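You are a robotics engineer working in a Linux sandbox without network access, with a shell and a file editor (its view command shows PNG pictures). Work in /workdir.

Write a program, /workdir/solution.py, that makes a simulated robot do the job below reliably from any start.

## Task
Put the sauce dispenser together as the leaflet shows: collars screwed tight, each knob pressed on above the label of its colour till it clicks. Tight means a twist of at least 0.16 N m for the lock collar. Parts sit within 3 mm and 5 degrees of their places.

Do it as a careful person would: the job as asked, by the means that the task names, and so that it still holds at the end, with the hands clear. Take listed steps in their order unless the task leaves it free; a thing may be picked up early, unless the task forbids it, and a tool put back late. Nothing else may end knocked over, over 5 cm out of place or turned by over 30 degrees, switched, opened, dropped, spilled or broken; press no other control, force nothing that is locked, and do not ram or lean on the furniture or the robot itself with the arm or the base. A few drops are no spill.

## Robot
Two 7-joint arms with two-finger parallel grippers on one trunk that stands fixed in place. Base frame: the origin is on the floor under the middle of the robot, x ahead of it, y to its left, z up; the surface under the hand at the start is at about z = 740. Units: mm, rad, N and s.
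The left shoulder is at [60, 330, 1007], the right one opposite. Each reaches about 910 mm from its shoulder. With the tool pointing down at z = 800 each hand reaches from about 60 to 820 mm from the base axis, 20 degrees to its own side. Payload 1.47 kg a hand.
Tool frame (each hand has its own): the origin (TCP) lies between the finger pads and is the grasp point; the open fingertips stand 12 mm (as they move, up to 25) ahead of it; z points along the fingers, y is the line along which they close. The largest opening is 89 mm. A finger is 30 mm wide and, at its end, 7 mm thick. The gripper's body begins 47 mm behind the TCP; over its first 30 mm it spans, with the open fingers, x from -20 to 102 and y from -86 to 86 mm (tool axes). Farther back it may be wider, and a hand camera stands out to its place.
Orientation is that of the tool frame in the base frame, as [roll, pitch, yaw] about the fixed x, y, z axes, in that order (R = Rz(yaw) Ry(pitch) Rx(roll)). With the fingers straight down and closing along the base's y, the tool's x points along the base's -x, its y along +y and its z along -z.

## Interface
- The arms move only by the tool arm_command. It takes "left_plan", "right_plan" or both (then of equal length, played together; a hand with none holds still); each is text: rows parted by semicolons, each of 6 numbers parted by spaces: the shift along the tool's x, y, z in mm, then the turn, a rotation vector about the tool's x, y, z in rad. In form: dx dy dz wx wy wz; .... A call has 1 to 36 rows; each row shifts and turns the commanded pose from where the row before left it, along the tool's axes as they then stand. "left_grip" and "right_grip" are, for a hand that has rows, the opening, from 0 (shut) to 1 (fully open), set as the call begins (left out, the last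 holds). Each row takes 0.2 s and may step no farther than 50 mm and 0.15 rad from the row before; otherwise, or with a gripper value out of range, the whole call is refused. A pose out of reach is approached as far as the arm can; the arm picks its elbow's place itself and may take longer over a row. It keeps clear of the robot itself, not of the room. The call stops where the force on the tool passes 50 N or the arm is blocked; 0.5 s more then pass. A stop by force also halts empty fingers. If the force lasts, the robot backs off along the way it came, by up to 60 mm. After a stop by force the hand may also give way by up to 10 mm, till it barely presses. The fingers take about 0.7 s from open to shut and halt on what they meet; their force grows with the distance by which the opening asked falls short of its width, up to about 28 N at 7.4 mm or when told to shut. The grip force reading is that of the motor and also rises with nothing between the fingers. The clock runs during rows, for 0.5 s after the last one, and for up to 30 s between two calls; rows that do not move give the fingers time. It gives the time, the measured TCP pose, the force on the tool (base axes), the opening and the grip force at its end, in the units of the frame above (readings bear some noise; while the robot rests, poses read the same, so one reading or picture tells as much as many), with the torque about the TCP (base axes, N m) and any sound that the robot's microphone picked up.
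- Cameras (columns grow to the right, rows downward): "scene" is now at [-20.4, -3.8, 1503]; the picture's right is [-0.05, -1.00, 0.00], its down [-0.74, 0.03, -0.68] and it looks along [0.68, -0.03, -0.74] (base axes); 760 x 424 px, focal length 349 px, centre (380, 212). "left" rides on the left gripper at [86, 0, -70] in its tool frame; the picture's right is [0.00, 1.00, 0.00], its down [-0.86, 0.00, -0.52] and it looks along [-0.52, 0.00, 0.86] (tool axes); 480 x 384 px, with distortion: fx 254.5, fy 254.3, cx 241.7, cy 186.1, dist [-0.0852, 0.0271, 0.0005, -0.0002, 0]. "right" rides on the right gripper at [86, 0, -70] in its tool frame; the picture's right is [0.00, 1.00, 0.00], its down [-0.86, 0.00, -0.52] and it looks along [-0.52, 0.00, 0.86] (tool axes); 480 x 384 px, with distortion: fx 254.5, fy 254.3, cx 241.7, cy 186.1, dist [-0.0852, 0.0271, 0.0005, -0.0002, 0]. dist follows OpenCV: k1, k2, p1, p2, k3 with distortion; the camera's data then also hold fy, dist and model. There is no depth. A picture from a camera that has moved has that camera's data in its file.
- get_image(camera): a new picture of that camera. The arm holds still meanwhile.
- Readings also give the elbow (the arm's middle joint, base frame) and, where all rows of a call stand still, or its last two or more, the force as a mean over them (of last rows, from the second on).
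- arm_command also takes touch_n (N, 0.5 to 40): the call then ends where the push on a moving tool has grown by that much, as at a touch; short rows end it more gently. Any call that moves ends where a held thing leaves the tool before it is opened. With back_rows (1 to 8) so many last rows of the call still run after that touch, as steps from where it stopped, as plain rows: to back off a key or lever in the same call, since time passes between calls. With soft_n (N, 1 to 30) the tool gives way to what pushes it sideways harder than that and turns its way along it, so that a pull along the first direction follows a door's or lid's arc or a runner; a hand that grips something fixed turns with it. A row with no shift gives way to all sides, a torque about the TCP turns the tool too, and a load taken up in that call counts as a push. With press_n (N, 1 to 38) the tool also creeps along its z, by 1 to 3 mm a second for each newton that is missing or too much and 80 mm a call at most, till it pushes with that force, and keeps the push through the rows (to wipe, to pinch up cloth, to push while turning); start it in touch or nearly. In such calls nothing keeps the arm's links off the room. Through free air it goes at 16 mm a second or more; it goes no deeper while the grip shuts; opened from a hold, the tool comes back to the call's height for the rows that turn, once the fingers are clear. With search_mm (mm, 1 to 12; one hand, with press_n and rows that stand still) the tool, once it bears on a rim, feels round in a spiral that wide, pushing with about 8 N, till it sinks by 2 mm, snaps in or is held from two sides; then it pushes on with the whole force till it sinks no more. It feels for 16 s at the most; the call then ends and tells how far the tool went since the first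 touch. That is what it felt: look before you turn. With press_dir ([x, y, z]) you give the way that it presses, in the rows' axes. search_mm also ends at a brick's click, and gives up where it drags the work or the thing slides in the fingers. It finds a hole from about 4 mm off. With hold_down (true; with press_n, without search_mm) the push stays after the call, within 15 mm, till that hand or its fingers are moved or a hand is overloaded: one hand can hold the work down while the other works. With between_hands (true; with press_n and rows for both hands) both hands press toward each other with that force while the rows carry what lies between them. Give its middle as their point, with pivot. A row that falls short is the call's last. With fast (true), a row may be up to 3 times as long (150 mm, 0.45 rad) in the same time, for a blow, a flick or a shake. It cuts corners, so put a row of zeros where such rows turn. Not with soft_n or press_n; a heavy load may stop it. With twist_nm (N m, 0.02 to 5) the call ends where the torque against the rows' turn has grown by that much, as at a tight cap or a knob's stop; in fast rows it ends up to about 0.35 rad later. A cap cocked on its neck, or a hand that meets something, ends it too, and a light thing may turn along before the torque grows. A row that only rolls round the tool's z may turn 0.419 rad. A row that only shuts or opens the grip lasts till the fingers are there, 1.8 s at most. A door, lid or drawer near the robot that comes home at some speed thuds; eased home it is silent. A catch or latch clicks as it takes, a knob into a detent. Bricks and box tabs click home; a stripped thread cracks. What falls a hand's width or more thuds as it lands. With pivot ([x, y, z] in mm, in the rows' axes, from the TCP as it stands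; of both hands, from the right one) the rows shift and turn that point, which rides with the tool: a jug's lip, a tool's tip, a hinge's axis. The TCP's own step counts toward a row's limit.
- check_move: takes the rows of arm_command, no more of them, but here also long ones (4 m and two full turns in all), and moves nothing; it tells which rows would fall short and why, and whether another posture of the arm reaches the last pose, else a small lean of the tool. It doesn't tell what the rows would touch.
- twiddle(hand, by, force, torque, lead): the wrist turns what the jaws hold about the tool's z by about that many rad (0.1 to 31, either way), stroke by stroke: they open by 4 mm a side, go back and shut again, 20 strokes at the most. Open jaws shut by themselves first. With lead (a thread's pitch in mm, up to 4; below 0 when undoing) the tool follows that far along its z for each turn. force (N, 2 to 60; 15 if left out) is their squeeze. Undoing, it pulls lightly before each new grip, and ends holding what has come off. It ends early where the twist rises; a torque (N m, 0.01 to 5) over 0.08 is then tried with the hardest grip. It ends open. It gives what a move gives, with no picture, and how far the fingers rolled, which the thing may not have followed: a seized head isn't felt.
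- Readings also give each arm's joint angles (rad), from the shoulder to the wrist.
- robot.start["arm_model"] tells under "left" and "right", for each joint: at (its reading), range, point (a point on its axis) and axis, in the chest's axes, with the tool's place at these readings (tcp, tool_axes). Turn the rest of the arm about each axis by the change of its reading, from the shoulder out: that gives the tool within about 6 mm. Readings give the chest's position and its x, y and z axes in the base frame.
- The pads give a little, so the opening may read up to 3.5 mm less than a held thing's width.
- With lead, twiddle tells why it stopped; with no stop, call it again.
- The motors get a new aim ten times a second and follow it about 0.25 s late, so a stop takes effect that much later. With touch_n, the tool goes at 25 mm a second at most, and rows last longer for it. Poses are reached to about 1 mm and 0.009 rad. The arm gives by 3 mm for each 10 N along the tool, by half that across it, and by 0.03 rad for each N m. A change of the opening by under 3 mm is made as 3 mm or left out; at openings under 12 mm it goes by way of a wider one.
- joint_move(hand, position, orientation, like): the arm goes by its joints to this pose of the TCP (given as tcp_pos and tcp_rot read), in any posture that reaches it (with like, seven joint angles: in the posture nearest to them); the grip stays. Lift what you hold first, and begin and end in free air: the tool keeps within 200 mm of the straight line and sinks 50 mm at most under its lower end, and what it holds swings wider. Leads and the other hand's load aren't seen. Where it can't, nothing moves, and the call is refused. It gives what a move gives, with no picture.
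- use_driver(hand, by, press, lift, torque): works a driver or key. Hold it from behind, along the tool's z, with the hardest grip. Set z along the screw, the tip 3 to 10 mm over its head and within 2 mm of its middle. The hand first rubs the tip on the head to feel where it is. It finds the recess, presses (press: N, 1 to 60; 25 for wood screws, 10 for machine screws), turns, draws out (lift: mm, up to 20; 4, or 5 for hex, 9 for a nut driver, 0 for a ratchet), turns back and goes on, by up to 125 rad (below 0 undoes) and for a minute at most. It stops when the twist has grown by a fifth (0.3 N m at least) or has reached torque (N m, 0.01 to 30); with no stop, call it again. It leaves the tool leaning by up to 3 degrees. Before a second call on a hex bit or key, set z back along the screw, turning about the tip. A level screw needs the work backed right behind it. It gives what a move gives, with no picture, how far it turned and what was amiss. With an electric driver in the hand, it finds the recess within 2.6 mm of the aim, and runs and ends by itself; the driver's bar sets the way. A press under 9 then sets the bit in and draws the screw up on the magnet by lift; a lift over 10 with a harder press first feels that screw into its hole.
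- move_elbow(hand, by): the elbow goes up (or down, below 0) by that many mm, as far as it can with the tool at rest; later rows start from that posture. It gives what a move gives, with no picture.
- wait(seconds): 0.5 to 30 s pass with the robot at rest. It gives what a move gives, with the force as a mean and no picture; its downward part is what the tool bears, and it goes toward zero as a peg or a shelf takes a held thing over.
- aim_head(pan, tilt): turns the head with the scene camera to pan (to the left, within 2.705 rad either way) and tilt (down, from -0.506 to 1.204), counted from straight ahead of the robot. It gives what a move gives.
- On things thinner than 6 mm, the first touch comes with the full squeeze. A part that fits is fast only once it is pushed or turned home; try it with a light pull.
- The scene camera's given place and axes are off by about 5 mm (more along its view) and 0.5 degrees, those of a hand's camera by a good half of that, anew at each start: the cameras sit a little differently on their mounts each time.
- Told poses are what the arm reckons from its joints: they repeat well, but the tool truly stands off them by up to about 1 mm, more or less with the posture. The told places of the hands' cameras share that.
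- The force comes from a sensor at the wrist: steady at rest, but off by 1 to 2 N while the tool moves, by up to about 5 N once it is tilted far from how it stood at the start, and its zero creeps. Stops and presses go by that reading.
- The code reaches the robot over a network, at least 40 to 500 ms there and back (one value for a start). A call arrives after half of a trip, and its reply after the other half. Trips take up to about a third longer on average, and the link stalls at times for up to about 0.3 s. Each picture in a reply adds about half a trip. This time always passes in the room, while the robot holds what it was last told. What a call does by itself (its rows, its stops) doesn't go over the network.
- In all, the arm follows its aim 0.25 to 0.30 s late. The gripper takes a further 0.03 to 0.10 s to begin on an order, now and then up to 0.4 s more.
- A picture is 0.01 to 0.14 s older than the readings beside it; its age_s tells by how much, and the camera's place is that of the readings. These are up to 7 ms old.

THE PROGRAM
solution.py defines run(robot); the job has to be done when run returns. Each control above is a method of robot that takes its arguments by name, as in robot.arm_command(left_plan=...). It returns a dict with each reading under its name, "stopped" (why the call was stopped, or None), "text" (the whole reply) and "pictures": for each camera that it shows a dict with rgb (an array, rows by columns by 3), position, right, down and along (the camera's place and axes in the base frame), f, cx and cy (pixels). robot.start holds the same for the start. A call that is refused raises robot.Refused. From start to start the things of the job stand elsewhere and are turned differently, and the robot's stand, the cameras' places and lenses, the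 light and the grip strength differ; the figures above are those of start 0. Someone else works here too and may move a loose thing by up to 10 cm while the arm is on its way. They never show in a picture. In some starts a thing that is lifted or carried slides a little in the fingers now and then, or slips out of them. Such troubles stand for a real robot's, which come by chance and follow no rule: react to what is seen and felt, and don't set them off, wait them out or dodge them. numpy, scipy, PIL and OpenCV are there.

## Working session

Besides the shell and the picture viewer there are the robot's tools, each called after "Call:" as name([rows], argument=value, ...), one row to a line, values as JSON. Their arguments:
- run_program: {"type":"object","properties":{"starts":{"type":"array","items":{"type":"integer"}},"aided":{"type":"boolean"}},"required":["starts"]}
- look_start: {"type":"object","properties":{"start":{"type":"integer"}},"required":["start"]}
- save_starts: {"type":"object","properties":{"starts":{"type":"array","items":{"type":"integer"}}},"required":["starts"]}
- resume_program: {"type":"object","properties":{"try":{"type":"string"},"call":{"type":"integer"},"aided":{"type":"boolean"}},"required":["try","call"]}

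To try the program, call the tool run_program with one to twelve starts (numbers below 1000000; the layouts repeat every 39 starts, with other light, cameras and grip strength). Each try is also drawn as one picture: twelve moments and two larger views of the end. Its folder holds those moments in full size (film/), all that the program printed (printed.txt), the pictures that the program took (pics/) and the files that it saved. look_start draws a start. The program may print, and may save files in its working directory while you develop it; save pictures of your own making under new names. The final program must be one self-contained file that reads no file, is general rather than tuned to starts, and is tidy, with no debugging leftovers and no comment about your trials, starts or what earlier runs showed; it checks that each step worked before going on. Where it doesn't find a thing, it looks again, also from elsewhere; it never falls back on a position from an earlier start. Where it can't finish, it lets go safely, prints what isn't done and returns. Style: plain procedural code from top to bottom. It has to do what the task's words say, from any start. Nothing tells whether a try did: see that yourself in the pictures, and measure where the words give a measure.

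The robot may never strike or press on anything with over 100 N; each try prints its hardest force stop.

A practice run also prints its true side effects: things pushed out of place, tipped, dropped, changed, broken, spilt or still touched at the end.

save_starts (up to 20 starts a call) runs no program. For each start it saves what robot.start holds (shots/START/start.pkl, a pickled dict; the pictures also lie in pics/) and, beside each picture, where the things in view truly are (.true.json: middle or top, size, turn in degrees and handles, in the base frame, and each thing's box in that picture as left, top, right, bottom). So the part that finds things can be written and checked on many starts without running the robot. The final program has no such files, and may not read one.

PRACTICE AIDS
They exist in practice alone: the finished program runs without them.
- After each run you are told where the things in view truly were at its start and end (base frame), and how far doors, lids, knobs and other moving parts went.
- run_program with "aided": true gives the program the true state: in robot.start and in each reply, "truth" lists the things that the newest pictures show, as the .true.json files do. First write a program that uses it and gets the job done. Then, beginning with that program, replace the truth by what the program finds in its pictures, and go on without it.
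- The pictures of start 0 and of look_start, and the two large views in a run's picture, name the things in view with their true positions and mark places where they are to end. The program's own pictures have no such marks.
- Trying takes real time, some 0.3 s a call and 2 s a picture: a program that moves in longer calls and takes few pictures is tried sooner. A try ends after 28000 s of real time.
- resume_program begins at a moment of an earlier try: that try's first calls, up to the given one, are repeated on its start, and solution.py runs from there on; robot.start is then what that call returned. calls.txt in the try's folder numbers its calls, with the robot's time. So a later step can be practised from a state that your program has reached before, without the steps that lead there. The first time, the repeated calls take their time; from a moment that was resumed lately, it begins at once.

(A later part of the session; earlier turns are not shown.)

```bash
cd /workdir; sed -n 1,430p src/g_task.py
```

```text
# ---------------------------------------------------------------- looking round

# Where the left hand's camera goes to see the table: x, y, heading and lean. The right one mirrors it.
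SURVEY = ((570, 130, 0, 0.45), (540, 390, 0, 0.45), (740, 390, 0, 0.45),
          (640, 400, 1.4, 0.15), (760, 130, 0, 0.4), (620, 85, -1.4, 0.1))


def survey_pose(hand, stop, nearer=0):
    x, y, heading, lean = stop
    return camera_pose((x - nearer, y * SIDE[hand], 1070), heading * SIDE[hand], lean)


def survey(hands, nearer=0):
    """Views of the whole table, taken by hands that are already high above it."""
    views = {hand: [] for hand in hands}
    for stop in SURVEY:
        ends = {hand: (hand, tool_of(hand), survey_pose(hand, stop, nearer)) for hand in hands}
        count = max(row_count(*ends[hand], 46) for hand in hands)
        command("arm_command", **{hand + "_grip": 1.0 for hand in hands},
                **{hand + "_plan": plan_text(rows_between(*ends[hand], count)) for hand in hands})
        for hand in hands:
            views[hand].append(look(hand))
    return views


def take_stock():
    """Both hands look over the table; the same pictures calibrate their cameras. Returns all their views."""
    for hand in SIDE:
        if not take_posture(hand, survey_pose(hand, SURVEY[0]), [0.5, -0.2, -0.1, 2.3, -0.4, 0.6, 0.7]):
            move(hand, survey_pose(hand, SURVEY[0]))
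    views = {hand: [] for hand in SIDE}
    for nearer in (0, 50, 100):
        qualities = []
        for hand, new in survey(SIDE, nearer).items():
            JOB["mount"][hand], quality = calibrate(views[hand] + new)
            views[hand] = [make_view(v, v["tool"], v["width"], JOB["mount"][hand]) for v in views[hand] + new]
            qualities.append(quality)
        if min(qualities) > 0.5 and find_everything(views):
            return views["left"] + views["right"]
    raise Trouble("the dispenser and its trays are not to be seen")


def look_down_from(hand, point, heights, leans=(0.4, 0.54, 0.2, 0.0)):
    """A view with the camera straight over a point, from the first pose that is clear and in reach, or None."""
    opening = None if hand in JOB["held"] else 89
    things, points = near_to(obstacles(), point, 260), load_points(hand, opening or reading(hand, "width"))
    for z in heights:
        for lean in leans:
            for turn in (0, 0.6, -0.6, 1.2, -1.2):
                pose = camera_pose((point[0], point[1], z), bearing(hand, point) + turn, lean)
                if spare_reach(hand, pose) > 8 and clearance(place(pose, points), things) > 15:
                    travel(hand, pose, opening=opening)
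                    return look(hand)
    return None


def close_view(hand, point):
    """A close view from straight above by a hand, else by the other one; None if neither gets there."""
    for looker in (hand, OTHER[hand]):
        view = look_down_from(looker, point, range(int(point[2]) + 160, 1100, 30))
        if view is not None:
            return view
    return None


def measure_loose(kind, pose, view):
    """The pose of a loose part from a close view of where it is thought to be, or None."""
    if view is None:
        return None
    if kind == "ball":
        area, poses = around(pose[:3, 3], 40), [frame((0, 0, pose[2, 3]))]
        found = peaks(patch_responses(kind, [view], area, poses, pose[2, 3] + 8), area, poses, 4)
        found = [at for at, merit in found if merit > 0.175 and np.linalg.norm((at - pose)[:2, 3]) < 8]
        return fit_resting(kind, found[0], [view], 5)[0] if found else None
    pose, quality = fit_resting(kind, pose, [view], 10)
    return pose if quality > (0.25 if is_lying(pose) else 0.33) else None


def inspect(key, spot, views):
    """How a part rests near a spot, by a close view together with those at hand; None if it is not there."""
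    kind, view = key[1], close_view(key[0], spot)
    if view is not None:
        for pose in candidates(key, views + [view], around(spot, 110), fallen=True):
            if np.linalg.norm((middle_of(kind, pose) - spot)[:2]) < 25:
                pose = measure_loose(kind, pose, view)
                return None if pose is None else right_way_up(kind, pose, view, views + [view])
    return None


def search_for(key):
    """Look over the table for a part, with the other hand too if need be. Returns whether it was found."""
    hand, views = key[0], []
    for looker, nearer in ((hand, 0), (OTHER[hand], 0), (hand, 80)):
        travel(looker, survey_pose(looker, SURVEY[0], nearer), opening=89)
        views += survey([looker], nearer)[looker]
        for guess in candidates(key, views, AREA, fallen=True)[:3]:
            JOB["sought"][key].append(middle_of(key[1], guess))
            pose = inspect(key, JOB["sought"][key][-1], views)
            if pose is not None:
                JOB["things"][key] = pose
                return True
    return False


def find_labels(views):
    """Read which well is whose, with a look at each long side if the views at hand do not show it."""
    body = JOB["things"]["", "body"]
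    pose, wells, plain = read_labels(views, body)
    for side in sorted((-1, 1), key=lambda side: place(body, (0, side, 0))[0]):
        for out in (200, 170, 140):
            if plain < 0.25:
                point = place(body, (0, side * out, 0))
                view = look_down_from("left" if point[1] > 0 else "right", point, [1040], leans=[0.54])
                views = views + [view] * (view is not None)
                pose, wells, plain = read_labels(views, body)
    if plain < 0.12:
        raise Trouble("the labels could not be read")
    JOB["things"]["", "body"] = pose
    JOB["well"] = {hand: wells[JOB["colour"][hand]] for hand in SIDE}


# ---------------------------------------------------------------- the dispenser's body

def well_pose(hand, body=None):
    return (JOB["things"]["", "body"] if body is None else body) @ frame((JOB["well"][hand], 0, 0))


def body_model():
    """The dispenser's outline from above, with the lids that are on it."""
    edges = MODELS["body"]["edges"]
    for hand, x in JOB["well"].items():
        if (hand, "lid") in JOB["done"]:
            lid = MODELS["lid"]["edges"] + (x, 0, PARTS["lid"]["seat"], 0, 0, 0, 0)
            edges = np.vstack([edges[edges[:, 0] * x < 0], lid])
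    return model([edges], MODELS["body"]["solids"])


def measure_body(hand):
    """Look at the dispenser from over a hand's well; if it has been moved, so has all that is on it."""
    things, shape = JOB["things"], body_model()
    for heights in ([1030, 1060, 1090], [1090, 1060], [1060]):
        body, view = things["", "body"], look_down_from(hand, well_pose(hand)[:3, 3], heights)
        if view is None:
            break
        pose, quality = fit(shape, body, [view], [4, 4, 0.4, 0, 0, 0.03], span=12)
        if quality < 0.4:
            pose, quality = find_flat(shape, [view], BODY_AREA, TABLE, 88)
            if quality < 0.3:
                continue
            pose = pose @ frame((0, 0, 0), np.pi * (pose[:3, 0] @ body[:3, 0] < 0))
        moved = np.linalg.norm((pose - body)[:2, 3])
        things["", "body"] = pose
        for key in things.keys() & JOB["done"] if moved > 4 else ():
            things[key] = at_height(pose, body[2, 3]) @ np.linalg.inv(body) @ things[key]
        if moved < 30:
            JOB["overhead"][hand] = view
            return
    raise Trouble("the dispenser is not to be seen")


def out_of_reach(body):
    """By how much the wells and spouts lie too far from the arms that serve them."""
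    return max(np.linalg.norm((place(well_pose(hand, body), spot) - shoulder(hand))[:2]) - limit
               for hand in SIDE for spot, limit in (((0, 0, 0), 662), ((0, -58, 0), 690)))


def plan_slide():
    """The shortest clear slide of the dispenser that brings both wells within reach."""
    body = JOB["things"]["", "body"]
    edge = place(body, rectangle(-121, 121, -71, 71, 5, 0, 0, 6)[:, :3])
    things = near_to(obstacles(skip=[("", "body")]), body[:3, 3], 400)
    parts = [(hull_of(key[1]), pose) for key, pose in JOB["things"].items() if key[1] in STEPS]
    needed = min(clearance(edge, things) - 1.5, 8)
    shifts = [np.array([x, y, 0]) for x in range(0, -241, -6) for y in range(-120, 121, 6)]
    best, best_cost = None, np.inf
    for shift in sorted((s for s in shifts if out_of_reach(frame(s) @ body) < -3), key=np.linalg.norm):
        if np.linalg.norm(shift) > best_cost:
            break
        cost = np.linalg.norm(shift) + 2 * max(30 - clearance(edge + shift, parts), 0)
        swept = np.vstack([edge + shift * share for share in np.linspace(0, 1, 16)])
        if cost < best_cost and clearance(swept, things) > needed:
            best, best_cost = shift, cost
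    if best is None:
        raise Trouble("there is no room to bring the dispenser within reach")
    return best


def slide_body(hand):
    """Take the dispenser by the wall between its wells and draw it nearer."""
    body, shift = JOB["things"]["", "body"], plan_slide()
    holds = [body @ tool_pose((0, y, 84), heading, lean) for lean in (0, 0.2, 0.4, 0.55)
             for y in (0, -25, 25, -45, 45) for heading in (np.pi / 2, -np.pi / 2)]
    holds = [hold for hold in holds if spare_reach(hand, raised(hold, 45)) > 8 and abs(twist_of(hand, hold)) < 2.2]
    if not holds:
        raise Trouble("the dispenser is out of reach")
    travel(hand, raised(holds[0], 45), opening=34)
    if not feel_down(hand, 45, force=6) and 3 < grip(hand, 0) < 16:
        goal = tool_of(hand)[:3, 3] + shift
        play(hand, shift_rows(hand, shift, 8))
        # The arm gives under the drag: pull on by as much, then take the strain off again.
        lag = np.clip(goal - tool_of(hand)[:3, 3], -15, 15) * (1, 1, 0)
        play(hand, shift_rows(hand, lag, 4) + [np.zeros(6)] + shift_rows(hand, -lag, 4))
        JOB["things"]["", "body"] = frame((shift + tool_of(hand)[:3, 3] - goal) * (1, 1, 0)) @ body
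    grip(hand, 34)
    lift(hand, 45)


def bring_body_within_reach():
    if out_of_reach(JOB["things"]["", "body"]) < 6:
        return
    hand = min(SIDE, key=lambda side: np.linalg.norm(JOB["things"]["", "body"][:3, 3] - shoulder(side)))
    for _ in range(5):
        measure_body(hand)
        if out_of_reach(JOB["things"]["", "body"]) < 6:
            return
        slide_body(hand)
    raise Trouble("the dispenser could not be brought within reach")


# ---------------------------------------------------------------- picking up

def is_standing(pose):
    return tilt_of(pose) < 0.12


def hover_height(kind):
    """How far over its grip the hand stops for a last look at a part."""
    return max(PARTS[kind]["height"] - PARTS[kind]["tips"][0] + 20, 40)


def tightness(gap):
    """The cost of passing something at a distance."""
    return 0.5 * max(10 - gap, 0) ** 2 + 25 * max(2 - gap, 0) if gap > 0 else np.inf


def holds_on(kind, tilt):
    """Ways for the tool to meet a part, with their costs: the part's axis is z, and the camera is on its +x side."""
    part, holds = PARTS[kind], []
    if tilt < 1:
        leans, heights, depths = (0, 0.2, -0.2, 0.38, -0.38, 0.55), np.add(part["tips"], 8), [8]
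        offsets = {"lid": [0], "ball": (0, 5, -5, 9, -9), "collar": (0, 6, -6), "knob": (0, 6, -6)}.get(kind, (0, 5, -5))
    else:
        # The hand comes in aslant, so that it can turn the part by a quarter and still stay off the table.
        # Where there is no room for that, it comes from above and first takes the part out into the open.
        leans = [way * (tilt - slant) for way in (1, -1) for slant in (0.38, 0.5, 0.65, 0.8, 0.95, 1.1, 0, -0.3)]
        heights, depths, offsets = FALLEN_GRIPS[kind], (9, 5), (0, 5, -5, 10, -10)
    for lean in leans:
        for rank, height in enumerate(heights):
            for depth in depths:
                holds += [(3 * rank + abs(offset) + depths[0] - depth,
                           tool_pose((0, 0, height), 0, lean) @ frame((-offset, 0, depth - fingertip(part["width"]))))
                          for offset in offsets]
    return holds


def grasp_options(hand, kind, pose):
    """Ways to grip a part, cheapest first, as cost, tool pose and opening."""
    spot, spins = (0, 0, 0), bearing(hand, pose[:3, 3]) - yaw_of(pose) + np.arange(-17, 18) * 0.18
    if kind == "lid":
        spot, spins = (0, -58.5, 0), (np.pi / 2, -np.pi / 2)
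    elif is_lying(pose):
        spins = (0, np.pi)
    options, width = [], PARTS[kind]["width"]
    for cost, hold in holds_on(kind, tilt_of(pose)):
        if tilt_of(pose) > 1:
            leans = [lean for lie, lean in ways_to_rest(kind, np.linalg.inv(hold)) if lie[0] < tilt_of(pose) - 1]
            cost += 80 * max(abs(leans[0]) - 1.0, 0) if leans else 100
        for spin in spins:
            tool = pose @ frame(spot, spin) @ hold
            slant = np.pi - tilt_of(tool)
            if slant < 1.2 and spare_reach(hand, raised(tool, hover_height(kind))) > 6:
                twist = abs(twist_of(hand, tool))
                total = cost + 40 * slant + 1.5 * twist + 10 * max(twist - 2.2, 0)
                options += [(total, tool, width + 17), (total + 5, tool, width + 9)] * int(twist < MOST_TWIST)
    return sorted(options, key=lambda option: option[0])


def plan_grasp(hand, key):
    """The tool pose and opening with which a hand grips a part with the most room, or None."""
    kind, pose = key[1], JOB["things"][key]
    middle, above = middle_of(kind, pose), hover_height(kind)
    things = near_to(obstacles(skip=[key]), middle, 200 if is_standing(pose) else 380)
    things = [(solids, at) for solids, at in things if kind != "ball" or np.linalg.norm((at - pose)[:2, 3]) > 4]
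    own, floor = MODELS[kind]["solids"] or HULLS[kind], floor_under(middle)
    shut, opened, ranked = hand_points(PARTS[kind]["width"]), {}, []
    for cost, tool, opening in grasp_options(hand, kind, pose):
        if len(ranked) >= 8 and cost > ranked[7][0]:
            break
        if opening not in opened:
            opened[opening] = np.vstack([shut, hand_points(opening)])
        points = place(tool, opened[opening])
        if points[:, 2].min() < floor + 0.5 or gap_to([(own, pose)], points) < -1.5:
            continue
        if kind == "lid":
            cost += 100 * (abs(twist_of(hand, well_pose(key[0]) @ np.linalg.inv(pose) @ tool)) > MOST_TWIST)
        sight = np.linspace(middle, place(raised(tool, above), NOMINAL_MOUNT[:3, 3]), 12)[2:]
        cost += tightness(gap_to(things, points)) + 10 * (clearance(sight, things) < 8)
        # The clutter is only roughly known, so it rules no grip out. One like a grip that has failed comes last.
        gaps = clutter_gaps(points)
        cost += tightness(gaps.min() + 0.01) + 0.3 * (gaps == 0).sum()
        cost += sum(60 * (tool[:3, 1] @ failed[:3, 1]) ** 8 + 20 * (tool[:3, 2] @ failed[:3, 2]) ** 40
                    for failed in JOB["failed_grips"][key])
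        if cost < np.inf:
            ranked = sorted(ranked + [(cost, tool, opening)], key=lambda option: option[0])
    for _, tool, opening in ranked[:8]:
        make_way(hand)
        if in_reach(hand, route(hand, raised(tool, above), opening) + [tool]):
            return tool, opening
    return None


def give_up_place(key, why):
    del JOB["things"][key]
    raise Trouble(why % key[1])


def measure_from_above(key):
    kind, pose = key[1], JOB["things"][key]
    JOB["things"][key] = pose = measure_loose(kind, pose, close_view(key[0], middle_of(kind, pose)))
    if pose is None:
        give_up_place(key, "the %s is not where it was")


def reach_for(key):
    """Bring an open hand over a part and measure the part anew. Returns the hand, its grip's pose and its opening."""
    kind, things = key[1], JOB["things"]
    # Seen from the side, a spring's coils leave its middle in doubt.
    overhead = kind == "spring" or not is_standing(things[key])
    if overhead:
        measure_from_above(key)
    for hand in (key[0], OTHER[key[0]]):
        grasp = plan_grasp(hand, key)
        if grasp is not None:
            break
    else:
        give_up_place(key, "there is no room to grip the %s")
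    (tool, opening), before, above = grasp, things[key], hover_height(kind)
    travel(hand, raised(tool, above), opening=opening)
    if is_standing(before):
        pose = measure_loose(kind, before, look(hand))
        if pose is None:
            measure_from_above(key)
            travel(hand, raised(tool, above), opening=opening)
        elif not overhead or np.linalg.norm((pose - before)[:3, 3]) > 3.5:
            things[key] = pose
    change = things[key] @ np.linalg.inv(before) if kind == "lid" else frame((things[key] - before)[:3, 3])
    return hand, change @ tool, opening


def pick_up(key):
    """Lift a part with its own hand or, where that cannot get at it, with the other. Returns the hand."""
    kind = key[1]
    hand, tool, opening = reach_for(key)
    move(hand, raised(tool, hover_height(kind) - 1))
    feel_down(hand, tool_of(hand)[2, 3] - tool[2, 3], force=5)
    reached = tool_of(hand)
    if reached[2, 3] > tool[2, 3] + 3 or abs(grip(hand, 0) - PARTS[kind]["width"]) > 3.5:
        grip(hand, opening)
        move(hand, raised(tool, hover_height(kind)))
        JOB["failed_grips"][key].append(tool)
        give_up_place(key, "the jaws did not close on the %s")
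    pose = JOB["things"].pop(key)
    held = np.linalg.inv(tool) @ pose
    held[:3, 3] = place(np.linalg.inv(reached), pose[:3, 3]) * (1, 0, 1)
    JOB["held"][hand] = {"key": key, "kind": kind, "pose": held}
    lift(hand, 35, pace=15)
    return hand


def let_go(hand, play_room, rise):
    pose = held_pose(hand)
    key = part_leaves(hand)
    JOB["things"][key] = pose
    grip(hand, PARTS[key[1]]["width"] + play_room)
    if rise:
        lift(hand, rise)


def ways_to_rest(kind, held):
    """The ways in which a held part can be laid on a floor, upright first, each with the tool's lean for it."""
    ways, points = [], hand_points(PARTS[kind]["width"] + 24)
    tipped = np.arctan2(held[0, 2], -held[2, 2])
    for lie in [UPRIGHT] + [lies[kind] for lies in (ON_SIDE, UPSIDE_DOWN) if kind in lies]:
        for lean in sorted({wrap(tipped - lie[0]), wrap(tipped + lie[0])}, key=abs):
            tool = tool_pose((0, 0, 0), 0, lean)
            if abs(lean) < 1.25 and place(tool, points)[:, 2].min() - (tool @ held)[2, 3] + lie[1] > -3:
                ways.append((lie, lean))
    return ways


def free_spots(key, things):
    """Places on the table or a tray with room round them, in easy reach of the hand that needs the part."""
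    spots, room = [], 100 if key[1] == "lid" else 42
    for spot in box_points((400, 720, -450, 450, 0, 0), 20):
        spot[2] = floor_under(spot)
        reach = spare_reach(key[0], tool_pose(spot + (0, 0, 150), 0))
        if spot[2] < TABLE + 10 and 30 < reach < 350 and clearance(spot[None] + (0, 0, 5), things) > room:
            spots.append(spot)
    return spots


def plan_set_down(hand):
    """A tool pose that rests the held part on a free spot, as near upright as the grip allows, and how it rests."""
    key, kind, held = (JOB["held"][hand][name] for name in ("key", "kind", "pose"))
    things, points = obstacles(), hand_points(PARTS[kind]["width"] + 24)
    spots, now = free_spots(key, things), tool_of(hand)
    for lie, lean in ways_to_rest(kind, held):
        options, checks = [], 0
        for spot in spots:
            for twist in np.arange(-6, 7) * 0.4:
                tool = tool_pose((0, 0, 0), bearing(hand, spot) + twist, lean)
                tool[:3, 3] = spot + (0, 0, lie[1]) - (tool @ held)[:3, 3]
                if 15 < spare_reach(hand, raised(tool, 40)) < 380:
                    # A part that is laid on its side should point to the open side of the table.
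                    cost = np.linalg.norm((tool - now)[:2, 3]) + 60 * abs(twist) + 250 * (tool @ held)[0, 2]
                    options.append((cost, tool))
        for _, tool in sorted(options, key=lambda option: option[0]):
            if checks < 25 and clearance(place(tool, points), things) > 18:
                checks += 1
                if in_reach(hand, route(hand, raised(tool, 35)) + [tool]):
                    return tool, lie
    raise Trouble("there is no room to set the %s down" % kind)


def set_down(hand):
    """Rest what a hand holds on a free spot, and leave the hand high over it."""
    key, kind = JOB["held"][hand]["key"], JOB["held"][hand]["kind"]
    tool, lie = plan_set_down(hand)
```

```bash
cd /workdir; sed -n 431,832p src/g_task.py
```

```text
    travel(hand, raised(tool, 35), pace=36)
    feel_down(hand, 20, 27)
    let_go(hand, 24, PARTS[kind]["height"] + 25)
    pose = JOB["things"][key]
    middle = middle_of(kind, pose)
    yaw = np.arctan2(pose[1, 2], pose[0, 2]) if is_lying(pose) else yaw_of(pose)
    JOB["things"][key] = frame(middle * (1, 1, 0)) @ resting(kind, lie, floor_under(middle), yaw)


def fetch(hand, kind):
    """Take a part in hand, upright. One that has fallen, or that only the other hand gets at, is first set down anew."""
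    for _ in range(5):
        standing, holder = is_standing(JOB["things"][hand, kind]), pick_up((hand, kind))
        if standing and holder == hand:
            return
        set_down(holder)
        park(holder)
    raise Trouble("the %s could not be stood up" % kind)


# ---------------------------------------------------------------- putting in

# By how much an opening may lie off the place where it is seen.
OFFSETS = np.stack(np.meshgrid(*[np.arange(-4, 4.1, 0.25)] * 2), -1).reshape(-1, 2)
# How far each thing may be off its known pose when it is measured again.
SPREADS = {"body": [1, 1, 0.4, 0, 0, 0.006], "lid": [1, 1, 0.4, 0.003, 0.003, 0.01],
           "barrel": [1, 1, 0.4, 0.003, 0.003, 0.03], "plunger": [0.5, 0.5, 0.4, 0.01, 0.01, 0],
           "collar": [1, 1, 0.4, 0.003, 0.003, 0], "knob": [1, 1, 0.4, 0.003, 0.003, 0]}


def key_of(hand, kind):
    return ("", kind) if kind == "body" else (hand, kind)


def measure_held(hand, view, slide):
    """Update how the part lies in the fingers, where it can swing and may have slid down by up to `slide`."""
    kind, held = JOB["held"][hand]["kind"], JOB["held"][hand]["pose"]
    if kind in ("ball", "spring"):
        return
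    swing = 0.02 if kind in ("collar", "knob") else 0.05
    spread = [1.2, 0.2, 2.0 if slide else 0.3, 0.004, swing, {"lid": 0.01, "barrel": 0.04}.get(kind, 0)]
    pivot, found = view["tool"] @ frame((0, 0, 15)), []
    for drop in range(0, slide + 1, 5):
        for droop in (0, 0.12, 0.24, 0.36, 0.48) if kind == "lid" and slide else [0]:
            start = raised(pivot @ motion([0, 0, 0, 0, -droop, 0]) @ frame((0, 0, -15)) @ held, -drop)
            pose, quality = fit(MODELS[kind], start, [view], spread, span=14, pivot=pivot)
            found.append((quality - 0.008 * drop - 0.1 * droop, pose))
    quality, pose = max(found, key=lambda match: match[0])
    if quality > 0.25:
        JOB["held"][hand]["pose"] = np.linalg.inv(view["tool"]) @ pose


def measure_seated(hand, kind, view, spread=None):
    """Match a thing at a hand's well to a view, together with the last one from above if it has not moved since."""
    key = key_of(hand, kind)
    shape, start = MODELS["stem" if kind == "plunger" else kind], JOB["things"][key]
    others = [(MODELS[k]["solids"], JOB["things"][h, k]) for h, k in JOB["done"]
              if k in ("lid", "collar") and (h, k) != key]
    if hand in JOB["held"]:
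        others.append((hull_of(JOB["held"][hand]["kind"]), held_pose(hand)))
    pose, quality = fit(shape, start, [view], spread or SPREADS[kind], span=8, others=others)
    if hand in JOB["held"] and np.linalg.norm((pose - start)[:2, 3]) < 1.5:
        view["load"] = others.pop()
        pose, quality = fit(shape, start, [JOB["overhead"][hand], view], SPREADS[kind], span=4, others=others)
    return pose, quality


def measure_target(hand, kind, view):
    """Update the pose of the thing that a part goes into. Returns whether it was seen."""
    pose, quality = measure_seated(hand, kind, view)
    if quality > 0.3:
        JOB["things"][key_of(hand, kind)] = pose
    return quality > 0.3


def gate_pose(hand, gate):
    """Where a part's foot is as it comes to a gate."""
    kind, height = gate[:2]
    target = well_pose(hand) if kind == "body" else JOB["things"][hand, kind]
    seat = 0 if kind == "body" else PARTS[kind]["seat"]
    return frame((*place(target, (0, 0, height))[:2], TABLE + seat + height), yaw_of(target))


def plan_insertion(hand, kind):
    """How far to turn a part about the upright so that the hand has the most room while putting it in."""
    held, entry = JOB["held"][hand]["pose"], gate_pose(hand, GATES[kind][0])
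    things = near_to(obstacles(skip=[(hand, "plunger"), (hand, "barrel"), (hand, "collar")]), entry[:3, 3], 200)
    points = hand_points(PARTS[kind]["width"] + 12)
    count = {"lid": 1, "barrel": 4}.get(kind, 24)
    ranked = []
    for turn in np.arange(count) * 2 * np.pi / count:
        tool = entry @ frame((0, 0, 0), turn) @ np.linalg.inv(held)
        gap = clearance(place(raised(tool, TABLE + PARTS[kind]["rest"] - entry[2, 3]), points), things)
        twist, short = abs(twist_of(hand, tool)), max(8 - spare_reach(hand, raised(tool, 40)), 0)
        ranked.append((min(tightness(gap), 100) + 3 * twist + 500 * (twist > MOST_TWIST) + 20 * short, turn))
    return min(ranked)[1]


def tool_over(hand, gate, turn, height, aim=(0, 0)):
    """The tool pose that holds the part upright at some height over a gate."""
    foot = frame((*aim, height)) @ gate_pose(hand, gate) @ frame((0, 0, 0), turn)
    return foot @ np.linalg.inv(JOB["held"][hand]["pose"])


def chance(misses, play_room, doubt):
    """How likely a part goes in when it is set down off the middle."""
    return 1 / (1 + np.exp((np.linalg.norm(misses, axis=-1) - play_room) / doubt))


def pass_gate(hand, gate, turn):
    """Lower the part through a gate. Each time it lands on the rim, that rules out some places for the opening."""
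    target, _, play_room, sway = gate
    along, across = (OFFSETS @ unit(tool_of(hand)[:2, axis]) for axis in (0, 1))
    belief = (1 + (along / 1.8) ** 2 + (across / 1.1) ** 2) ** -3
    height = 13 if JOB["held"][hand]["kind"] == "spring" else 5
    for attempt in range(14):
        aim = OFFSETS[np.argmax(chance(OFFSETS[:, None] - OFFSETS, play_room, 0.25) @ belief)]
        nudge = sway * (0, 0, 1, -1, 0, 2, -2)[attempt % 7]
        align(hand, tool_over(hand, gate, turn + nudge, height, aim), JOB["held"][hand]["pose"][:3, 3])
        rim = gate_pose(hand, gate)[:3, 3]
        touched = feel_down(hand, 0, held_pose(hand)[2, 3] - rim[2] + 6.5)
        offset = held_pose(hand)[:3, 3] - rim
        if not touched or offset[2] < -3.5:
            return
        if gate is GATES["collar"][-1]:
            # A collar that has met its thread would lift the barrel, so it feels its way without being lifted.
            play(hand, [np.zeros(6)] * 2, press_n=8, search_mm=3)
            return
        belief *= 1 - 0.85 * chance(OFFSETS - offset[:2], play_room, 0.15)
        slid = raised(held_pose(hand), -max(offset[2], 0))
        JOB["held"][hand]["pose"] = np.linalg.inv(tool_of(hand)) @ slid
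        lift(hand, 7 - min(offset[2], 0), pace=7)
        view = look(hand)
        measure_held(hand, view, 0)
        measure_target(hand, target, view)
    raise Trouble("the %s does not go in" % JOB["held"][hand]["kind"])


def approach(hand, kind):
    """Carry a part over its well and measure both. Returns how the part is turned there."""
    gate = GATES[kind][0]
    for _ in range(3):
        turn = plan_insertion(hand, kind)
        if kind == "lid":
            travel(hand, tool_over(hand, gate, turn, 60), pace=36)
            measure_held(hand, look(hand), 10)
        travel(hand, tool_over(hand, gate, turn, 35 if gate[0] == "plunger" else 24), pace=36)
        view = look(hand)
        measure_held(hand, view, 10)
        if measure_target(hand, gate[0], view):
            return turn
        measure_body(hand)
        if not JOB["done"] and out_of_reach(JOB["things"]["", "body"]) > 6:
            raise Trouble("the dispenser has been moved out of reach")
    raise Trouble("the place for the %s is not to be seen" % kind)


def insert(hand, kind):
    """Lower a part into its well till it rests there, or can drop the rest of the way. The fingers keep hold."""
    turn, gates, rest = approach(hand, kind), GATES[kind], TABLE + PARTS[kind]["rest"]
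    if kind == "ball":
        move(hand, tool_over(hand, gates[0], turn, 10), pace=12)
    else:
        pass_gate(hand, gates[0], turn)
    for gate in gates[1:]:
        feel_down(hand, held_pose(hand)[2, 3] - gate_pose(hand, gate)[2, 3] - 9, force=6)
        view = look(hand)
        measure_held(hand, view, 0)
        measure_target(hand, gate[0], view)
        pass_gate(hand, gate, turn)
    way = held_pose(hand)[2, 3] - rest
    if kind in ("ball", "spring"):
        feel_down(hand, way)
    elif way > 1.5 and not feel_down(hand, way - 4, min(way, 4) + 5):
        raise Trouble("the %s finds nothing to rest on" % kind)


def come_down_to(hand, goal, opening):
    """Go to a pose at a well: straight if the hand is already over it, else by way of a pose that is."""
    if np.linalg.norm((tool_of(hand) - goal)[:2, 3]) > 25:
        travel(hand, raised(goal, 80), opening=opening)
    grip(hand, opening)
    move(hand, goal, pace=20)


def screw_collar(hand):
    """Turn the collar down the barrel's thread, stroke by stroke, till it is tight."""
    axis, width = gate_pose(hand, GATES["collar"][-1])[:3, 3], PARTS["collar"]["width"]
    axis[:2] += np.clip(well_pose(hand)[:2, 3] - axis[:2], -1.2, 1.2)
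    for _ in range(8):
        z = axis[2] - 3.5 - min(JOB["turned"], THREAD_TURN) * THREAD_LEAD + fingertip(width)
        start = tool_pose((axis[0], axis[1], z), bearing(hand, axis) + 2.3)
        if np.linalg.norm((tool_of(hand) - start)[:3, 3]) < 5 and JOB["turned"]:
            back = pose_numbers(hand, start)[3] - pose_numbers(hand, tool_of(hand))[3]
            play(hand, [(0, 0, 0, 0, 0, -back / 14)] * 14)
        come_down_to(hand, start, width + 9)
        if abs(grip(hand, 0) - width) > 4:
            grip(hand, width + 9)
            raise Trouble("the jaws did not close on the collar")
        tight = screw_stroke(hand)
        grip(hand, width + 9)
        if tight:
            # The barrel has turned along until its flange met the rails: set it midway between them again.
            grip(hand, 0)
            play(hand, [(0, 0, 0, 0, 0, -0.0125)] * 4)
            grip(hand, width + 9)
            return
    raise Trouble("the collar does not come tight")


def screw_stroke(hand):
    """Turn the gripped collar as far as the wrist goes, slowly near the thread's end. Returns whether it is tight."""
    steps, before = [], pose_numbers(hand, tool_of(hand))[3]
    while sum(steps) < 4.5:
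        steps.append(0.25 if JOB["turned"] + sum(steps) < THREAD_TURN - 2 else 0.125)
    stopped = play(hand, [(0, 0, step * THREAD_LEAD, 0, 0, step) for step in steps], twist_nm=0.1)
    tight = bool(stopped) and tighten(hand)
    stroke = before - pose_numbers(hand, tool_of(hand))[3]
    if tight and JOB["turned"] + stroke < 0.65 * THREAD_TURN:
        # Tight so soon, the collar is cocked: back it off.
        play(hand, [(0, 0, -stroke * THREAD_LEAD / 20, 0, 0, -stroke / 20)] * 20)
        return False
    JOB["turned"] += stroke
    return tight


def tighten(hand):
    """Turn on in small steps. Returns whether the twist has come well over what counts as tight."""
    twists = []
    while len(twists) < 12 and max(twists, default=0) < 0.24:
        play(hand, [(0, 0, 0, 0, 0, 0.05), np.zeros(6)])
        twists.append(reading(hand, "torque")[2])
    return max(twists) > 0.2


def press_knob(hand):
    """Press on the knob's top with the shut fingertips till it clicks."""
    top = place(JOB["things"][hand, "plunger"], (0, 0, 95)) + (0, 0, 15)
    come_down_to(hand, tool_pose(top + (0, 0, fingertip(0) + 7), pose_numbers(hand, tool_of(hand))[3]), 0)
    if feel_down(hand, 0, 14, force=3):
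        for force in (26, 36):
            if "snap" not in JOB["heard"]:
                play(hand, [np.zeros(6)] * 8, press_n=force)
    lift(hand, 30)
    if "snap" not in JOB["heard"]:
        raise Trouble("the knob did not click")


# ---------------------------------------------------------------- checking, and the job as a whole

def look_into_well(hand, kind):
    """A view from straight over the well, as near as the parts in it allow."""
    centre = well_pose(hand) if kind == "lid" else JOB["things"][hand, "barrel"]
    view = look_down_from(hand, centre[:3, 3], range(1000, 1100, 15))
    if view is None:
        raise Trouble("the %s well is out of reach" % hand)
    return view


def bore_contrast(hand, kind, view):
    """How much brighter than the bore's wall the place of the ball or of the spring's top coil looks from above."""
    barrel = measure_seated(hand, "barrel", view)[0]
    height, radii = (22, (0.5, 2, 3.5)) if kind == "ball" else (68, (10, 11, 12))
    rings = [ring(radius, height, spacing=1e3)[:, :3] for radius in radii] + [ring(13, 90, spacing=1e3)[:, :3]]
    light = sample(view["smooth"], project(view, place(barrel, rings))).mean(-1)
    return light[:3].max(0).mean() / light[3].mean()


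def seen_at_well(hand, kind, view):
    """The pose in which a view from above shows a part at its well, or None."""
    things, seat = JOB["things"], JOB["things"][hand, kind]
    if kind in ("ball", "spring"):
        gain = bore_contrast(hand, kind, view) / bore_contrast(hand, kind, JOB["overhead"][hand])
        return seat if gain > {"ball": 1.35, "spring": 1.1}[kind] else None
    found, spread = [], np.add(SPREADS[kind], (0.5, 0.5, 2, 0.015, 0.015, 0)).tolist()
    for rise in (0, 6, 12):
        things[hand, kind] = raised(seat, rise)
        pose, quality = measure_seated(hand, kind, view, spread)
        found.append((quality - 0.006 * rise, pose))
    things[hand, kind] = seat
    quality, pose = max(found, key=lambda match: match[0])
    return pose if quality > 0.38 else None


def check_seat(hand, kind):
    """Whether a look from above shows a part in its well, as deep as it goes by itself.

    If it is not, it counts as loose again: where it shows, or else at a place that has yet to be found.
    """
    things, key, part = JOB["things"], (hand, kind), PARTS[kind]
    pose = things.get(key, gate_pose(hand, GATES[kind][0]))
    things[key] = frame((*pose[:2, 3], TABLE + part["seat"]), yaw_of(pose))
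    view = look_into_well(hand, kind)
    pose = seen_at_well(hand, kind, view)
    if pose is None:
        del things[key]
    elif not part["seat"] - 3.5 < pose[2, 3] - TABLE < part["rest"] + 3.5 or tilt_of(pose) > 0.05:
        things[key] = pose
    else:
        note_targets(hand, kind, view)
        return True
    return False


def note_targets(hand, kind, view):
    """Measure, in a view from above, what the next part will go into."""
    JOB["overhead"][hand] = view
    for following in STEPS[STEPS.index(kind) + 1:][:1]:
        for target in {gate[0] for gate in GATES[following]}:
            measure_target(hand, target, view)


def put_in(hand, kind):
    """Fetch a part, put it into its well and let go. The fingers stay round a collar."""
    if kind == "lid":
        measure_body(hand)
        if not JOB["done"]:
            bring_body_within_reach()
    JOB.update(heard="", turned=0.0)
    fetch(hand, kind)
    insert(hand, kind)
    let_go(hand, 10, 0 if kind == "collar" else hover_height(kind))


def make_fast(hand, kind):
    """Finish a step once the part is in its well, and check it: by the thread's turns, by the click or by a look."""
    if kind == "collar":
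        screw_collar(hand)
        lift(hand, 80, pace=30)
        JOB["things"][hand, kind] = at_height(JOB["things"][hand, kind], TABLE + PARTS[kind]["seat"])
        note_targets(hand, kind, look_into_well(hand, kind))
    elif kind == "knob":
        press_knob(hand)
    elif not check_seat(hand, kind):
        raise Trouble("the %s is not seen in its place" % kind)


def install(hand, kind):
    """Do one step of the leaflet at one well, with a few tries. Returns whether it is done."""
    key = hand, kind
    JOB["left_over_well"] = False
    for attempt in range(6):
        try:
            for holder in list(JOB["held"]):
                set_down(holder)
            if attempt:
                park(hand)
            if not (JOB["left_over_well"] and check_seat(hand, kind)):
                if key not in JOB["things"] and not search_for(key):
                    # A ball or spring that left the fingers over the bore and is nowhere else can only be inside.
                    return kind in ("ball", "spring") and JOB["left_over_well"]
                put_in(hand, kind)
            elif kind not in ("collar", "knob"):
                return True
            make_fast(hand, kind)
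            return True
        except Trouble as trouble:
            print("%s pump: %s" % (JOB["colour"][hand], trouble))
    return False


def assemble():
    find_labels(take_stock())
    bring_body_within_reach()
    hands = list(SIDE)
    for kind in STEPS:
        for hand in hands:
            if not install(hand, kind):
                raise Trouble("the %s of the %s pump could not be fitted" % (kind, JOB["colour"][hand]))
            JOB["done"].append((hand, kind))
        hands.reverse()


def withdraw():
    """Set down what is still held, at the worst right under the hand, and take both hands clear of the work."""
    for hand in sorted(SIDE, key=lambda side: side not in JOB["held"]):
        for attempt in range(3):
            try:
                if hand in JOB["held"] and attempt < 2:
                    set_down(hand)
                elif hand in JOB["held"]:
                    feel_down(hand, tool_of(hand)[2, 3] - TABLE)
                    let_go(hand, 24, 100)
                park(hand)
                break
            except (Trouble, JOB["robot"].Refused) as trouble:
                print("%s hand: %s" % (hand, trouble))


def run(robot):
    steps = [(hand, kind) for kind in STEPS for hand in SIDE]
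    JOB.clear()
    JOB.update(robot=robot, reading=robot.start, heard="", mount=dict.fromkeys(SIDE, NOMINAL_MOUNT), things={},
               sought={key: [] for key in steps}, failed_grips={key: [] for key in steps}, held={}, done=[], overhead={})
    try:
        assemble()
    except (Trouble, robot.Refused) as trouble:
        print("Stopped:", trouble)
    if "colour" in JOB:
        withdraw()
    left = ["%s (%s hand)" % (kind, hand) for hand, kind in steps if (hand, kind) not in JOB["done"]]
    print("Not done: " + ", ".join(left) if left else "The dispenser is assembled.")
```

```bash
cd /workdir; cat tools/ed.py tools/lg.py tools/dev.py tools/alllay.py tools/fuzz.py tools/stats.py; ls runs
```

```text
import re
def sub(path,a,b):
    path='/workdir/'+path;s=open(path).read();assert s.count(a)==1,(path,a[:80],s.count(a));open(path,'w').write(s.replace(a,b))
def put(path,name,text):
    """replace a top-level function by text"""
    path='/workdir/'+path;s=open(path).read()
    m=re.search(r'^def %s\(.*?(?=^\S|\Z)'%name,s,re.S|re.M) if 0 else None
    i=s.index('def %s('%name) if s.startswith('def %s('%name) else s.index('\ndef %s('%name)+1
    m=re.search(r'\n\n\n(?=\S)|\n*\Z',s[i:]);j=i+m.start()
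    text=text.strip('\n')
    s=s[:i]+text+s[j:] if text else s[:i]+s[j:].lstrip('\n')
    open(path,'w').write(s.rstrip('\n')+'\n')
A,B,C,D,E,F,G=['src/'+n+'.py' for n in('a_head','b_geom','c_models','d_see','e_find','f_move','g_task')]
exec(open('/workdir/tools/dev.py').read())
import os
def load(run):
    d='/workdir/runs/'+run
    L=pickle.load(open(d+'/log.pkl','rb'));pics=sorted(f for f in glob.glob(d+'/pics/*.png') if not os.path.basename(f).startswith('000_'))
    E=[e for e in L['log'] if e['call']=='get_image']
    for e,f in zip(E,pics[-len(E):]): e['file']=f
    return L,E
def view_of(L,e,mount=None):
    p=dict(e['pic']);p['rgb']=cv2.imread(e['file'])[:,:,::-1].copy()
    v=make_view(p,e['tool'],e['width'],L['mount'][e['hand']] if mount is None else mount)
    return v
def truths(e,kind):
    return [t for t in e['reply'].get('truth') or [] if KIND.get(t['name'])==kind]
def nearest_truth(e,kind,p):
    T=truths(e,kind);return min(T,key=lambda t:np.linalg.norm(np.array(t['centre'][:2])-p[:2])) if T else None
def calls(run,a,b,hand):
    L,E=load(run)
    for e in L['log']:
        if a<=e['n']<=b and hand+'_tcp_pos' in e['reply']:
            r=e['reply'];A=e['args'];pl=A.get(hand+'_plan','');rows=[list(map(float,x.split())) for x in pl.split(';')] if pl else []
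            print(e['n'],'%.1f'%r['t'],len(rows),np.sum(rows,0) if rows else e['call'],{k:round(v,2) if isinstance(v,float) else v for k,v in A.items() if 'plan' not in k},np.array(r[hand+'_tcp_pos']),'%.3f'%r[hand+'_tcp_rot'][2],'F',np.array(r[hand+'_wrist_force']),'T%.2f'%r[hand+'_torque'][2],'w',r[hand+'_width'],(r.get('stopped') or '')[:30],r.get('heard') or '')
"""loads the src modules into one namespace, as the final file would"""
import glob,pickle,numpy as np
def build(skip=()):
    return ''.join(open(f).read() for f in sorted(glob.glob('/workdir/src/*.py')) if not any(s in f for s in skip))
exec(compile(build(),'solution','exec'))
np.set_printoptions(precision=2,suppress=True,linewidth=170)
SURVEYS=[0,6,23,19,1,4,10,15,18,21,24,25,29,33,37,38]
def survey_data(s):
    return pickle.load(open(glob.glob(f'/workdir/runs/01[23]_start{s}/survey.pkl')[0],'rb'))
def truth_of(D):
    th={}
    for d in D:
        for t in d['truth'] or []: th[(t['name'],tuple(t['centre']))]=t
    return list(th.values())
KIND={'sauce dispenser':'body','spout lid':'lid','pump barrel':'barrel','valve ball':'ball','pump spring':'spring','pump plunger':'plunger','lock collar':'collar','red pump knob':'knob','yellow pump knob':'knob','first pump tray':'tray','second pump tray':'tray'}
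def true_pose(t):
    k=KIND.get(t['name']);yaw=np.radians(t.get('yaw',0));c=np.array(t['centre'],float);c[2]=t.get('foot_top_z',[0])[0]
    if k=='lid': c[:2]+=14*np.array([-np.sin(yaw),np.cos(yaw)])
    return k,frame(c,yaw)
import cv2
def nominal():
    a=np.radians(31.14);N=np.eye(4);N[:3,:3]=np.array([[0,1,0],[-np.cos(a),0,-np.sin(a)],[-np.sin(a),0,np.cos(a)]]).T;N[:3,3]=[86,0,-70];return N
def told(p):
    T=np.eye(4);T[:3,:3]=Rotation.from_matrix(np.array([p['right'],p['down'],p['along']]).T).as_matrix();T[:3,3]=p['position'];return T
def overlay(view,items,scale=3,box=None,gamma=0.8,mask=False,pad=12):
    """items: (shape,pose[,others])"""
    px=[]
    for it in items:
        P,_=outline(it[0],it[1],view,*it[2:]);px.append(project(view,P) if len(P) else np.zeros((0,2)))
    im=(255*(view['rgb']/255)**gamma).astype(np.uint8)[:,:,::-1].copy()
    if mask: im[view['clear']==0,1]//=2
    if box is None: box=(0,0,480,384)
    elif isinstance(box,int):
        c=project(view,place(items[0][1],[0,0,items[0][0]['edges'][:,2].mean()]));x0=int(np.clip(c[0]-box//2,0,480-box));y0=int(np.clip(c[1]-box//2,0,384-box));box=(x0,y0,x0+box,y0+box)
    im=cv2.resize(im[box[1]:box[3],box[0]:box[2]],None,fx=scale,fy=scale,interpolation=cv2.INTER_CUBIC)
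    for k,p in enumerate(px):
        for u in p:
            q=(u-box[:2]+0.5)*scale-0.5
            cv2.circle(im,(int(q[0]*16),int(q[1]*16)),12,[(0,0,255),(0,200,0),(255,0,255),(255,128,0)][k%4],-1,cv2.LINE_AA,4)
    return im
def sheet(ims,cols,out='/tmp/m.png',labels=None):
    h=max(i.shape[0] for i in ims);w=max(i.shape[1] for i in ims);rows=(len(ims)+cols-1)//cols
    M=np.zeros((rows*h,cols*w,3),np.uint8)
    for k,i in enumerate(ims):
        i=i.copy()
        if labels: cv2.putText(i,str(labels[k]),(3,12),cv2.FONT_HERSHEY_SIMPLEX,0.42,(0,0,0),3);cv2.putText(i,str(labels[k]),(3,12),cv2.FONT_HERSHEY_SIMPLEX,0.42,(0,255,255),1)
        M[(k//cols)*h:(k//cols)*h+i.shape[0],(k%cols)*w:(k%cols)*w+i.shape[1]]=i
    cv2.imwrite(out,M)
import json
def layout(s):
    th={}
    for c in ('scene','left','right'):
        for t in json.load(open(f'/workdir/shots/{s}/pics/000_{c}.true.json'))['things']: th[(t['name'],tuple(t['centre']))]=t
    return [x for x in map(true_pose,th.values()) if x[0]]
exec(open('/workdir/tools/lg.py').read())
import os,sys
def layouts():
    seen={}
    for d in sorted(glob.glob('/workdir/runs/0*_start*')):
        if os.path.exists(d+'/log.pkl') and int(os.path.basename(d)[:3])>=16: seen[int(d.split('start')[1])%39]=os.path.basename(d)
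    return [seen[s] for s in sorted(seen)]
class R:
    class Refused(Exception): pass
    def check_move(s,**k): return {'text':'every row is in reach'}
def make_way(h): pass
def setup(run):
    L,E=load(run);S=E[:12]
    JOB.clear();JOB.update(things={},failed_grips={(h,k):[] for h in SIDE for k in STEPS},sought={(h,k):[] for h in SIDE for k in STEPS},done=[],held={},mount=L['mount'],robot=R(),reading=[e for e in L['log'] if 'left_tcp_pos' in e['reply']][7]['reply'])
    V={h:[view_of(L,e) for e in S if e['hand']==h] for h in SIDE}
    return L,E,V
if __name__=='__main__':
  for run in layouts()[int(sys.argv[1])::2]:
    L,E,V=setup(run);ok=find_everything(V);out=[]
    for t in {t['name']:t for e in E[::-1] for t in e['reply'].get('truth') or [] if 'basket' in t['name']}.values():
        B=frame(t['centre'],np.radians(t.get('yaw',0)));h=np.array(t['size'])/2-4
        P=place(B,box_points((-h[0],h[0],-h[1],h[1],0,0),8));P=P[(P[:,0]<800)&(abs(P[:,1])<560)]
        if len(P): out.append('%s miss %.0f'%(t['name'][:4],clutter_gap(P).max()))
    TT=[x for x in map(true_pose,{(t['name'],tuple(t['centre'])):t for e in E[:12] for t in e['reply'].get('truth') or []}.values()) if x[0]]
    for k in STEPS:
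        for h in SIDE:
            if (h,k) not in JOB['things']: out.append('MISSING %s %s'%(h,k));continue
            if TT and min(np.linalg.norm((JOB['things'][h,k]-q)[:2,3]) for kk,q in TT if kk==k)>6: out.append('WRONG %s %s'%(h,k))
            JOB['well']={'left':-60,'right':60}
            g=plan_grasp(h,(h,k));p=JOB['things'].pop((h,k))
            if g is None: out.append('NONE %s %s'%(h,k));continue
            P=place(g[0],hand_points(g[1]));c=clearance(P,[])
            if c<8: out.append('%s %s gap %.0f lean %.2f'%(h[0],k,c,pose_numbers(h,g[0])[4]))
    print(run,ok,out,flush=True)
"""random robot and random perception: only Python errors matter"""
import sys,io,contextlib,traceback,time,collections
exec(open('/workdir/tools/lg.py').read())
L,E=load('018_start9');V0={h:[view_of(L,e) for e in E[:12] if e['hand']==h] for h in SIDE};TH=dict(E[14]['things']);CL=find_clutter(V0['left']+V0['right'])
PIC=dict(E[0]['pic'],rgb=V0['left'][0]['rgb']);START=[e for e in L['log'] if 'left_tcp_pos' in e['reply']][7]['reply']
exec(compile(open('/workdir/solution.py').read(),'solution.py','exec'))
class Mock:
    class Refused(Exception): pass
    def __init__(s): s.start=dict(START);s.r=dict(START);s.n=0
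    def pose(s,h):
        T=frame(s.r[h+'_tcp_pos']);T[:3,:3]=Rotation.from_euler('xyz',s.r[h+'_tcp_rot']).as_matrix();return T
    def arm_command(s,**k):
        s.r=dict(s.r,stopped=None,heard='snap' if 'press_n' in k and rng.random()<.7 else '');s.n+=1
        for h in SIDE:
            if h+'_plan' not in k: continue
            rows=np.array([list(map(float,x.split())) for x in k[h+'_plan'].split(';')]);assert 1<=len(rows)<=36 and np.isfinite(rows).all()
            for r in rows: assert np.linalg.norm(r[:3])<=50 and (np.linalg.norm(r[3:])<=.15 or (abs(r[3:5]).max()==0 and abs(r[5])<=.419)),r
            fr=sys._getframe();names=[]
            while fr: names.append(fr.f_code.co_name);fr=fr.f_back
            if 'touch_n' in k and rng.random()<(.04 if 'pick_up' in names or 'slide_body' in names else .3 if 'pass_gate' in names else .93): s.r['stopped']='touch';rows=rows[:max(1,len(rows)-rng.integers(3,8))]
            if 'twist_nm' in k and rng.random()<(.9 if JOB['turned']>8 else .1): s.r['stopped']='twist'
            s.r[h+'_torque']=[0,0,rng.uniform(.1,.3)]
            T=s.pose(h)
            for r in rows: T=T@motion(r)
            s.r[h+'_tcp_pos']=T[:3,3].tolist();s.r[h+'_tcp_rot']=Rotation.from_matrix(T[:3,:3]).as_euler('xyz').tolist()
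            if h+'_grip' in k:
                w=k[h+'_grip']*88.9
                if w==0 and rng.random()<.95: w=6 if 'slide_body' in names else 43.5 if 'screw_collar' in names else PARTS[KEY[0][1]]['width'] if 'pick_up' in names else 0
                s.r[h+'_width']=w
            if h in JOB['held'] and rng.random()<.02: s.r[h+'_width']=0
        return s.r
    def wait(s,**k): return s.r
    def check_move(s,**k):
        for h in SIDE: assert len(k.get(h+'_plan','').split(';'))<=36
        return {'text':'every row is in reach' if rng.random()<.96 else 'no'}
    def joint_move(s,hand,position,orientation,like):
        if rng.random()<.2: raise s.Refused('no')
        s.r=dict(s.r,**{hand+'_tcp_pos':position,hand+'_tcp_rot':orientation});return s.r
    def get_image(s,camera): return {'pictures':{camera:PIC}}
KEY=[None];_pu=pick_up
def pick_up(key): KEY[0]=key;return _pu(key)
def fit(shape,start,views,spread,span=6,others=(),pivot=None):
    outline(shape,start,views[0],others);return start@motion(np.array(spread)*rng.normal(size=6)*.3),(.7 if rng.random()<.9 else .1)
def calibrate(v): return NOMINAL_MOUNT,.9
def find_everything(v): JOB['things'].update(TH);JOB['clutter']=CL;JOB['colour']={'left':'red','right':'yellow'};return True
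def read_labels(v,b): return frame((rng.choice([0,0,80]),0,0))@b,{'red':-60,'yellow':60},rng.uniform(.15,.9)
def find_flat(*a): return JOB['things']['','body'],rng.uniform(.2,.8)
def bore_contrast(h,k,v): return (2 if v is not JOB['overhead'][h] and rng.random()<.85 else 1)
def patch_responses(kind,views,area,poses,level,colour=None):
    R=np.zeros((1,40,40),np.float32);R[0,20,20]=rng.random()<.9;return R
def candidates(key,views,area,fallen=False):
    k=key[1];lies=[UPRIGHT]+[l[k] for l in(ON_SIDE,UPSIDE_DOWN) if k in l]
    c=(rng.uniform(400,480),rng.uniform(-300,300),0) if area==AREA else ((area[0]+area[1])/2,(area[2]+area[3])/2,0)
    return [frame(c)@resting(k,lies[rng.integers(len(lies))],TABLE,rng.uniform(-3,3))]*int(rng.random()<.9)
errs=collections.Counter();t0=time.time();seed=int(sys.argv[1])
while time.time()-t0<float(sys.argv[2]):
    rng=np.random.default_rng(seed);seed+=1;o=io.StringIO();m=Mock()
    try:
        with contextlib.redirect_stdout(o): (_run0 if '_run0' in globals() else run)(m)
        print(seed-1,len(JOB['done']),m.n,len(o.getvalue().splitlines()),[l for l in o.getvalue().splitlines() if 'Stopped' in l],flush=True)
    except Exception: print(seed-1,''.join(traceback.format_exc().splitlines(True)[-7:]),flush=True)
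import sys,glob,re,numpy as np,collections
np.set_printoptions(precision=2,suppress=True,linewidth=200)
files=[f for p in sys.argv[1:] for f in sorted(glob.glob(f'/workdir/runs/{p}_start*/log.txt'))]
Q=collections.defaultdict(list);Er=collections.defaultdict(list);pokes=collections.defaultdict(list);bore=collections.defaultdict(list);dur=collections.defaultdict(list);misc=collections.defaultdict(list)
for f in files:
    n=0;t0=None;b=[]
    for l in open(f):
        w=l.split()
        if w[2]=='GRASP' and t0 is None: t0=float(w[0])
        if w[2] in('loose','held','seated'):
            Q[w[2],w[3]].append(float(w[5]));m=re.search(r'err (\[.*?\])',l)
            if m: Er[w[2],w[3]].append(eval(m.group(1)))
        if w[2]=='held': n+=1
        if w[2]=='bore': b.append(float(w[4]))
        if w[2]=='screwed': misc['screwed'].append(float(w[3]))
        if w[2]=='DONE':
            pokes[w[4]].append(n-1-(w[4] in('barrel','collar')));n=0
            if t0: dur[w[4]].append(float(w[0])-t0)
            t0=None
            if len(b)>=2: bore[w[4]].append((b[-2],b[-1]))
            b=[]
for k in sorted(Q):
    e=np.array(Er[k]) if Er[k] else np.zeros((1,3))
    print(k,len(Q[k]),'q',np.percentile(Q[k],[0,10,50]),'rms',np.sqrt((e**2).mean(0)),'z range',e[:,2].min(),e[:,2].max())
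for k in pokes: print(k,'pokes',pokes[k],'median s %.0f'%np.median(dur[k]))
for k in bore: print(k,' '.join('%.2f/%.2f'%x for x in bore[k]))
for k in misc: print(k,np.array(misc[k]))
002_start1
004_start0
005_start2
006_start2
007_start2
008_start2
009_start2
010_start2
011_start37
012_start0
012_start19
012_start23
012_start6
013_start1
013_start10
013_start15
013_start18
013_start21
013_start24
013_start25
013_start29
013_start33
013_start37
013_start38
013_start4
014_start1
014_start2
014_start4
015_start1
015_start2
015_start4
016_start0
016_start1
016_start10
016_start2
017_start0
017_start10
017_start12
017_start2
017_start3
017_start5
017_start7
017_start8
018_start0
018_start14
018_start17
018_start19
018_start24
018_start3
018_start34
018_start5
018_start6
018_start7
018_start8
018_start9
019_start11
019_start13
019_start2
019_start9
020_start11
020_start13
020_start16
020_start20
020_start22
020_start9
021_start0
021_start1
021_start11
021_start13
021_start15
021_start16
021_start17
021_start18
021_start20
021_start24
021_start4
021_start7
022_start17
022_start7
023_start7
024_start1
024_start11
024_start13
024_start15
024_start18
024_start24
024_start4
024_start7
```

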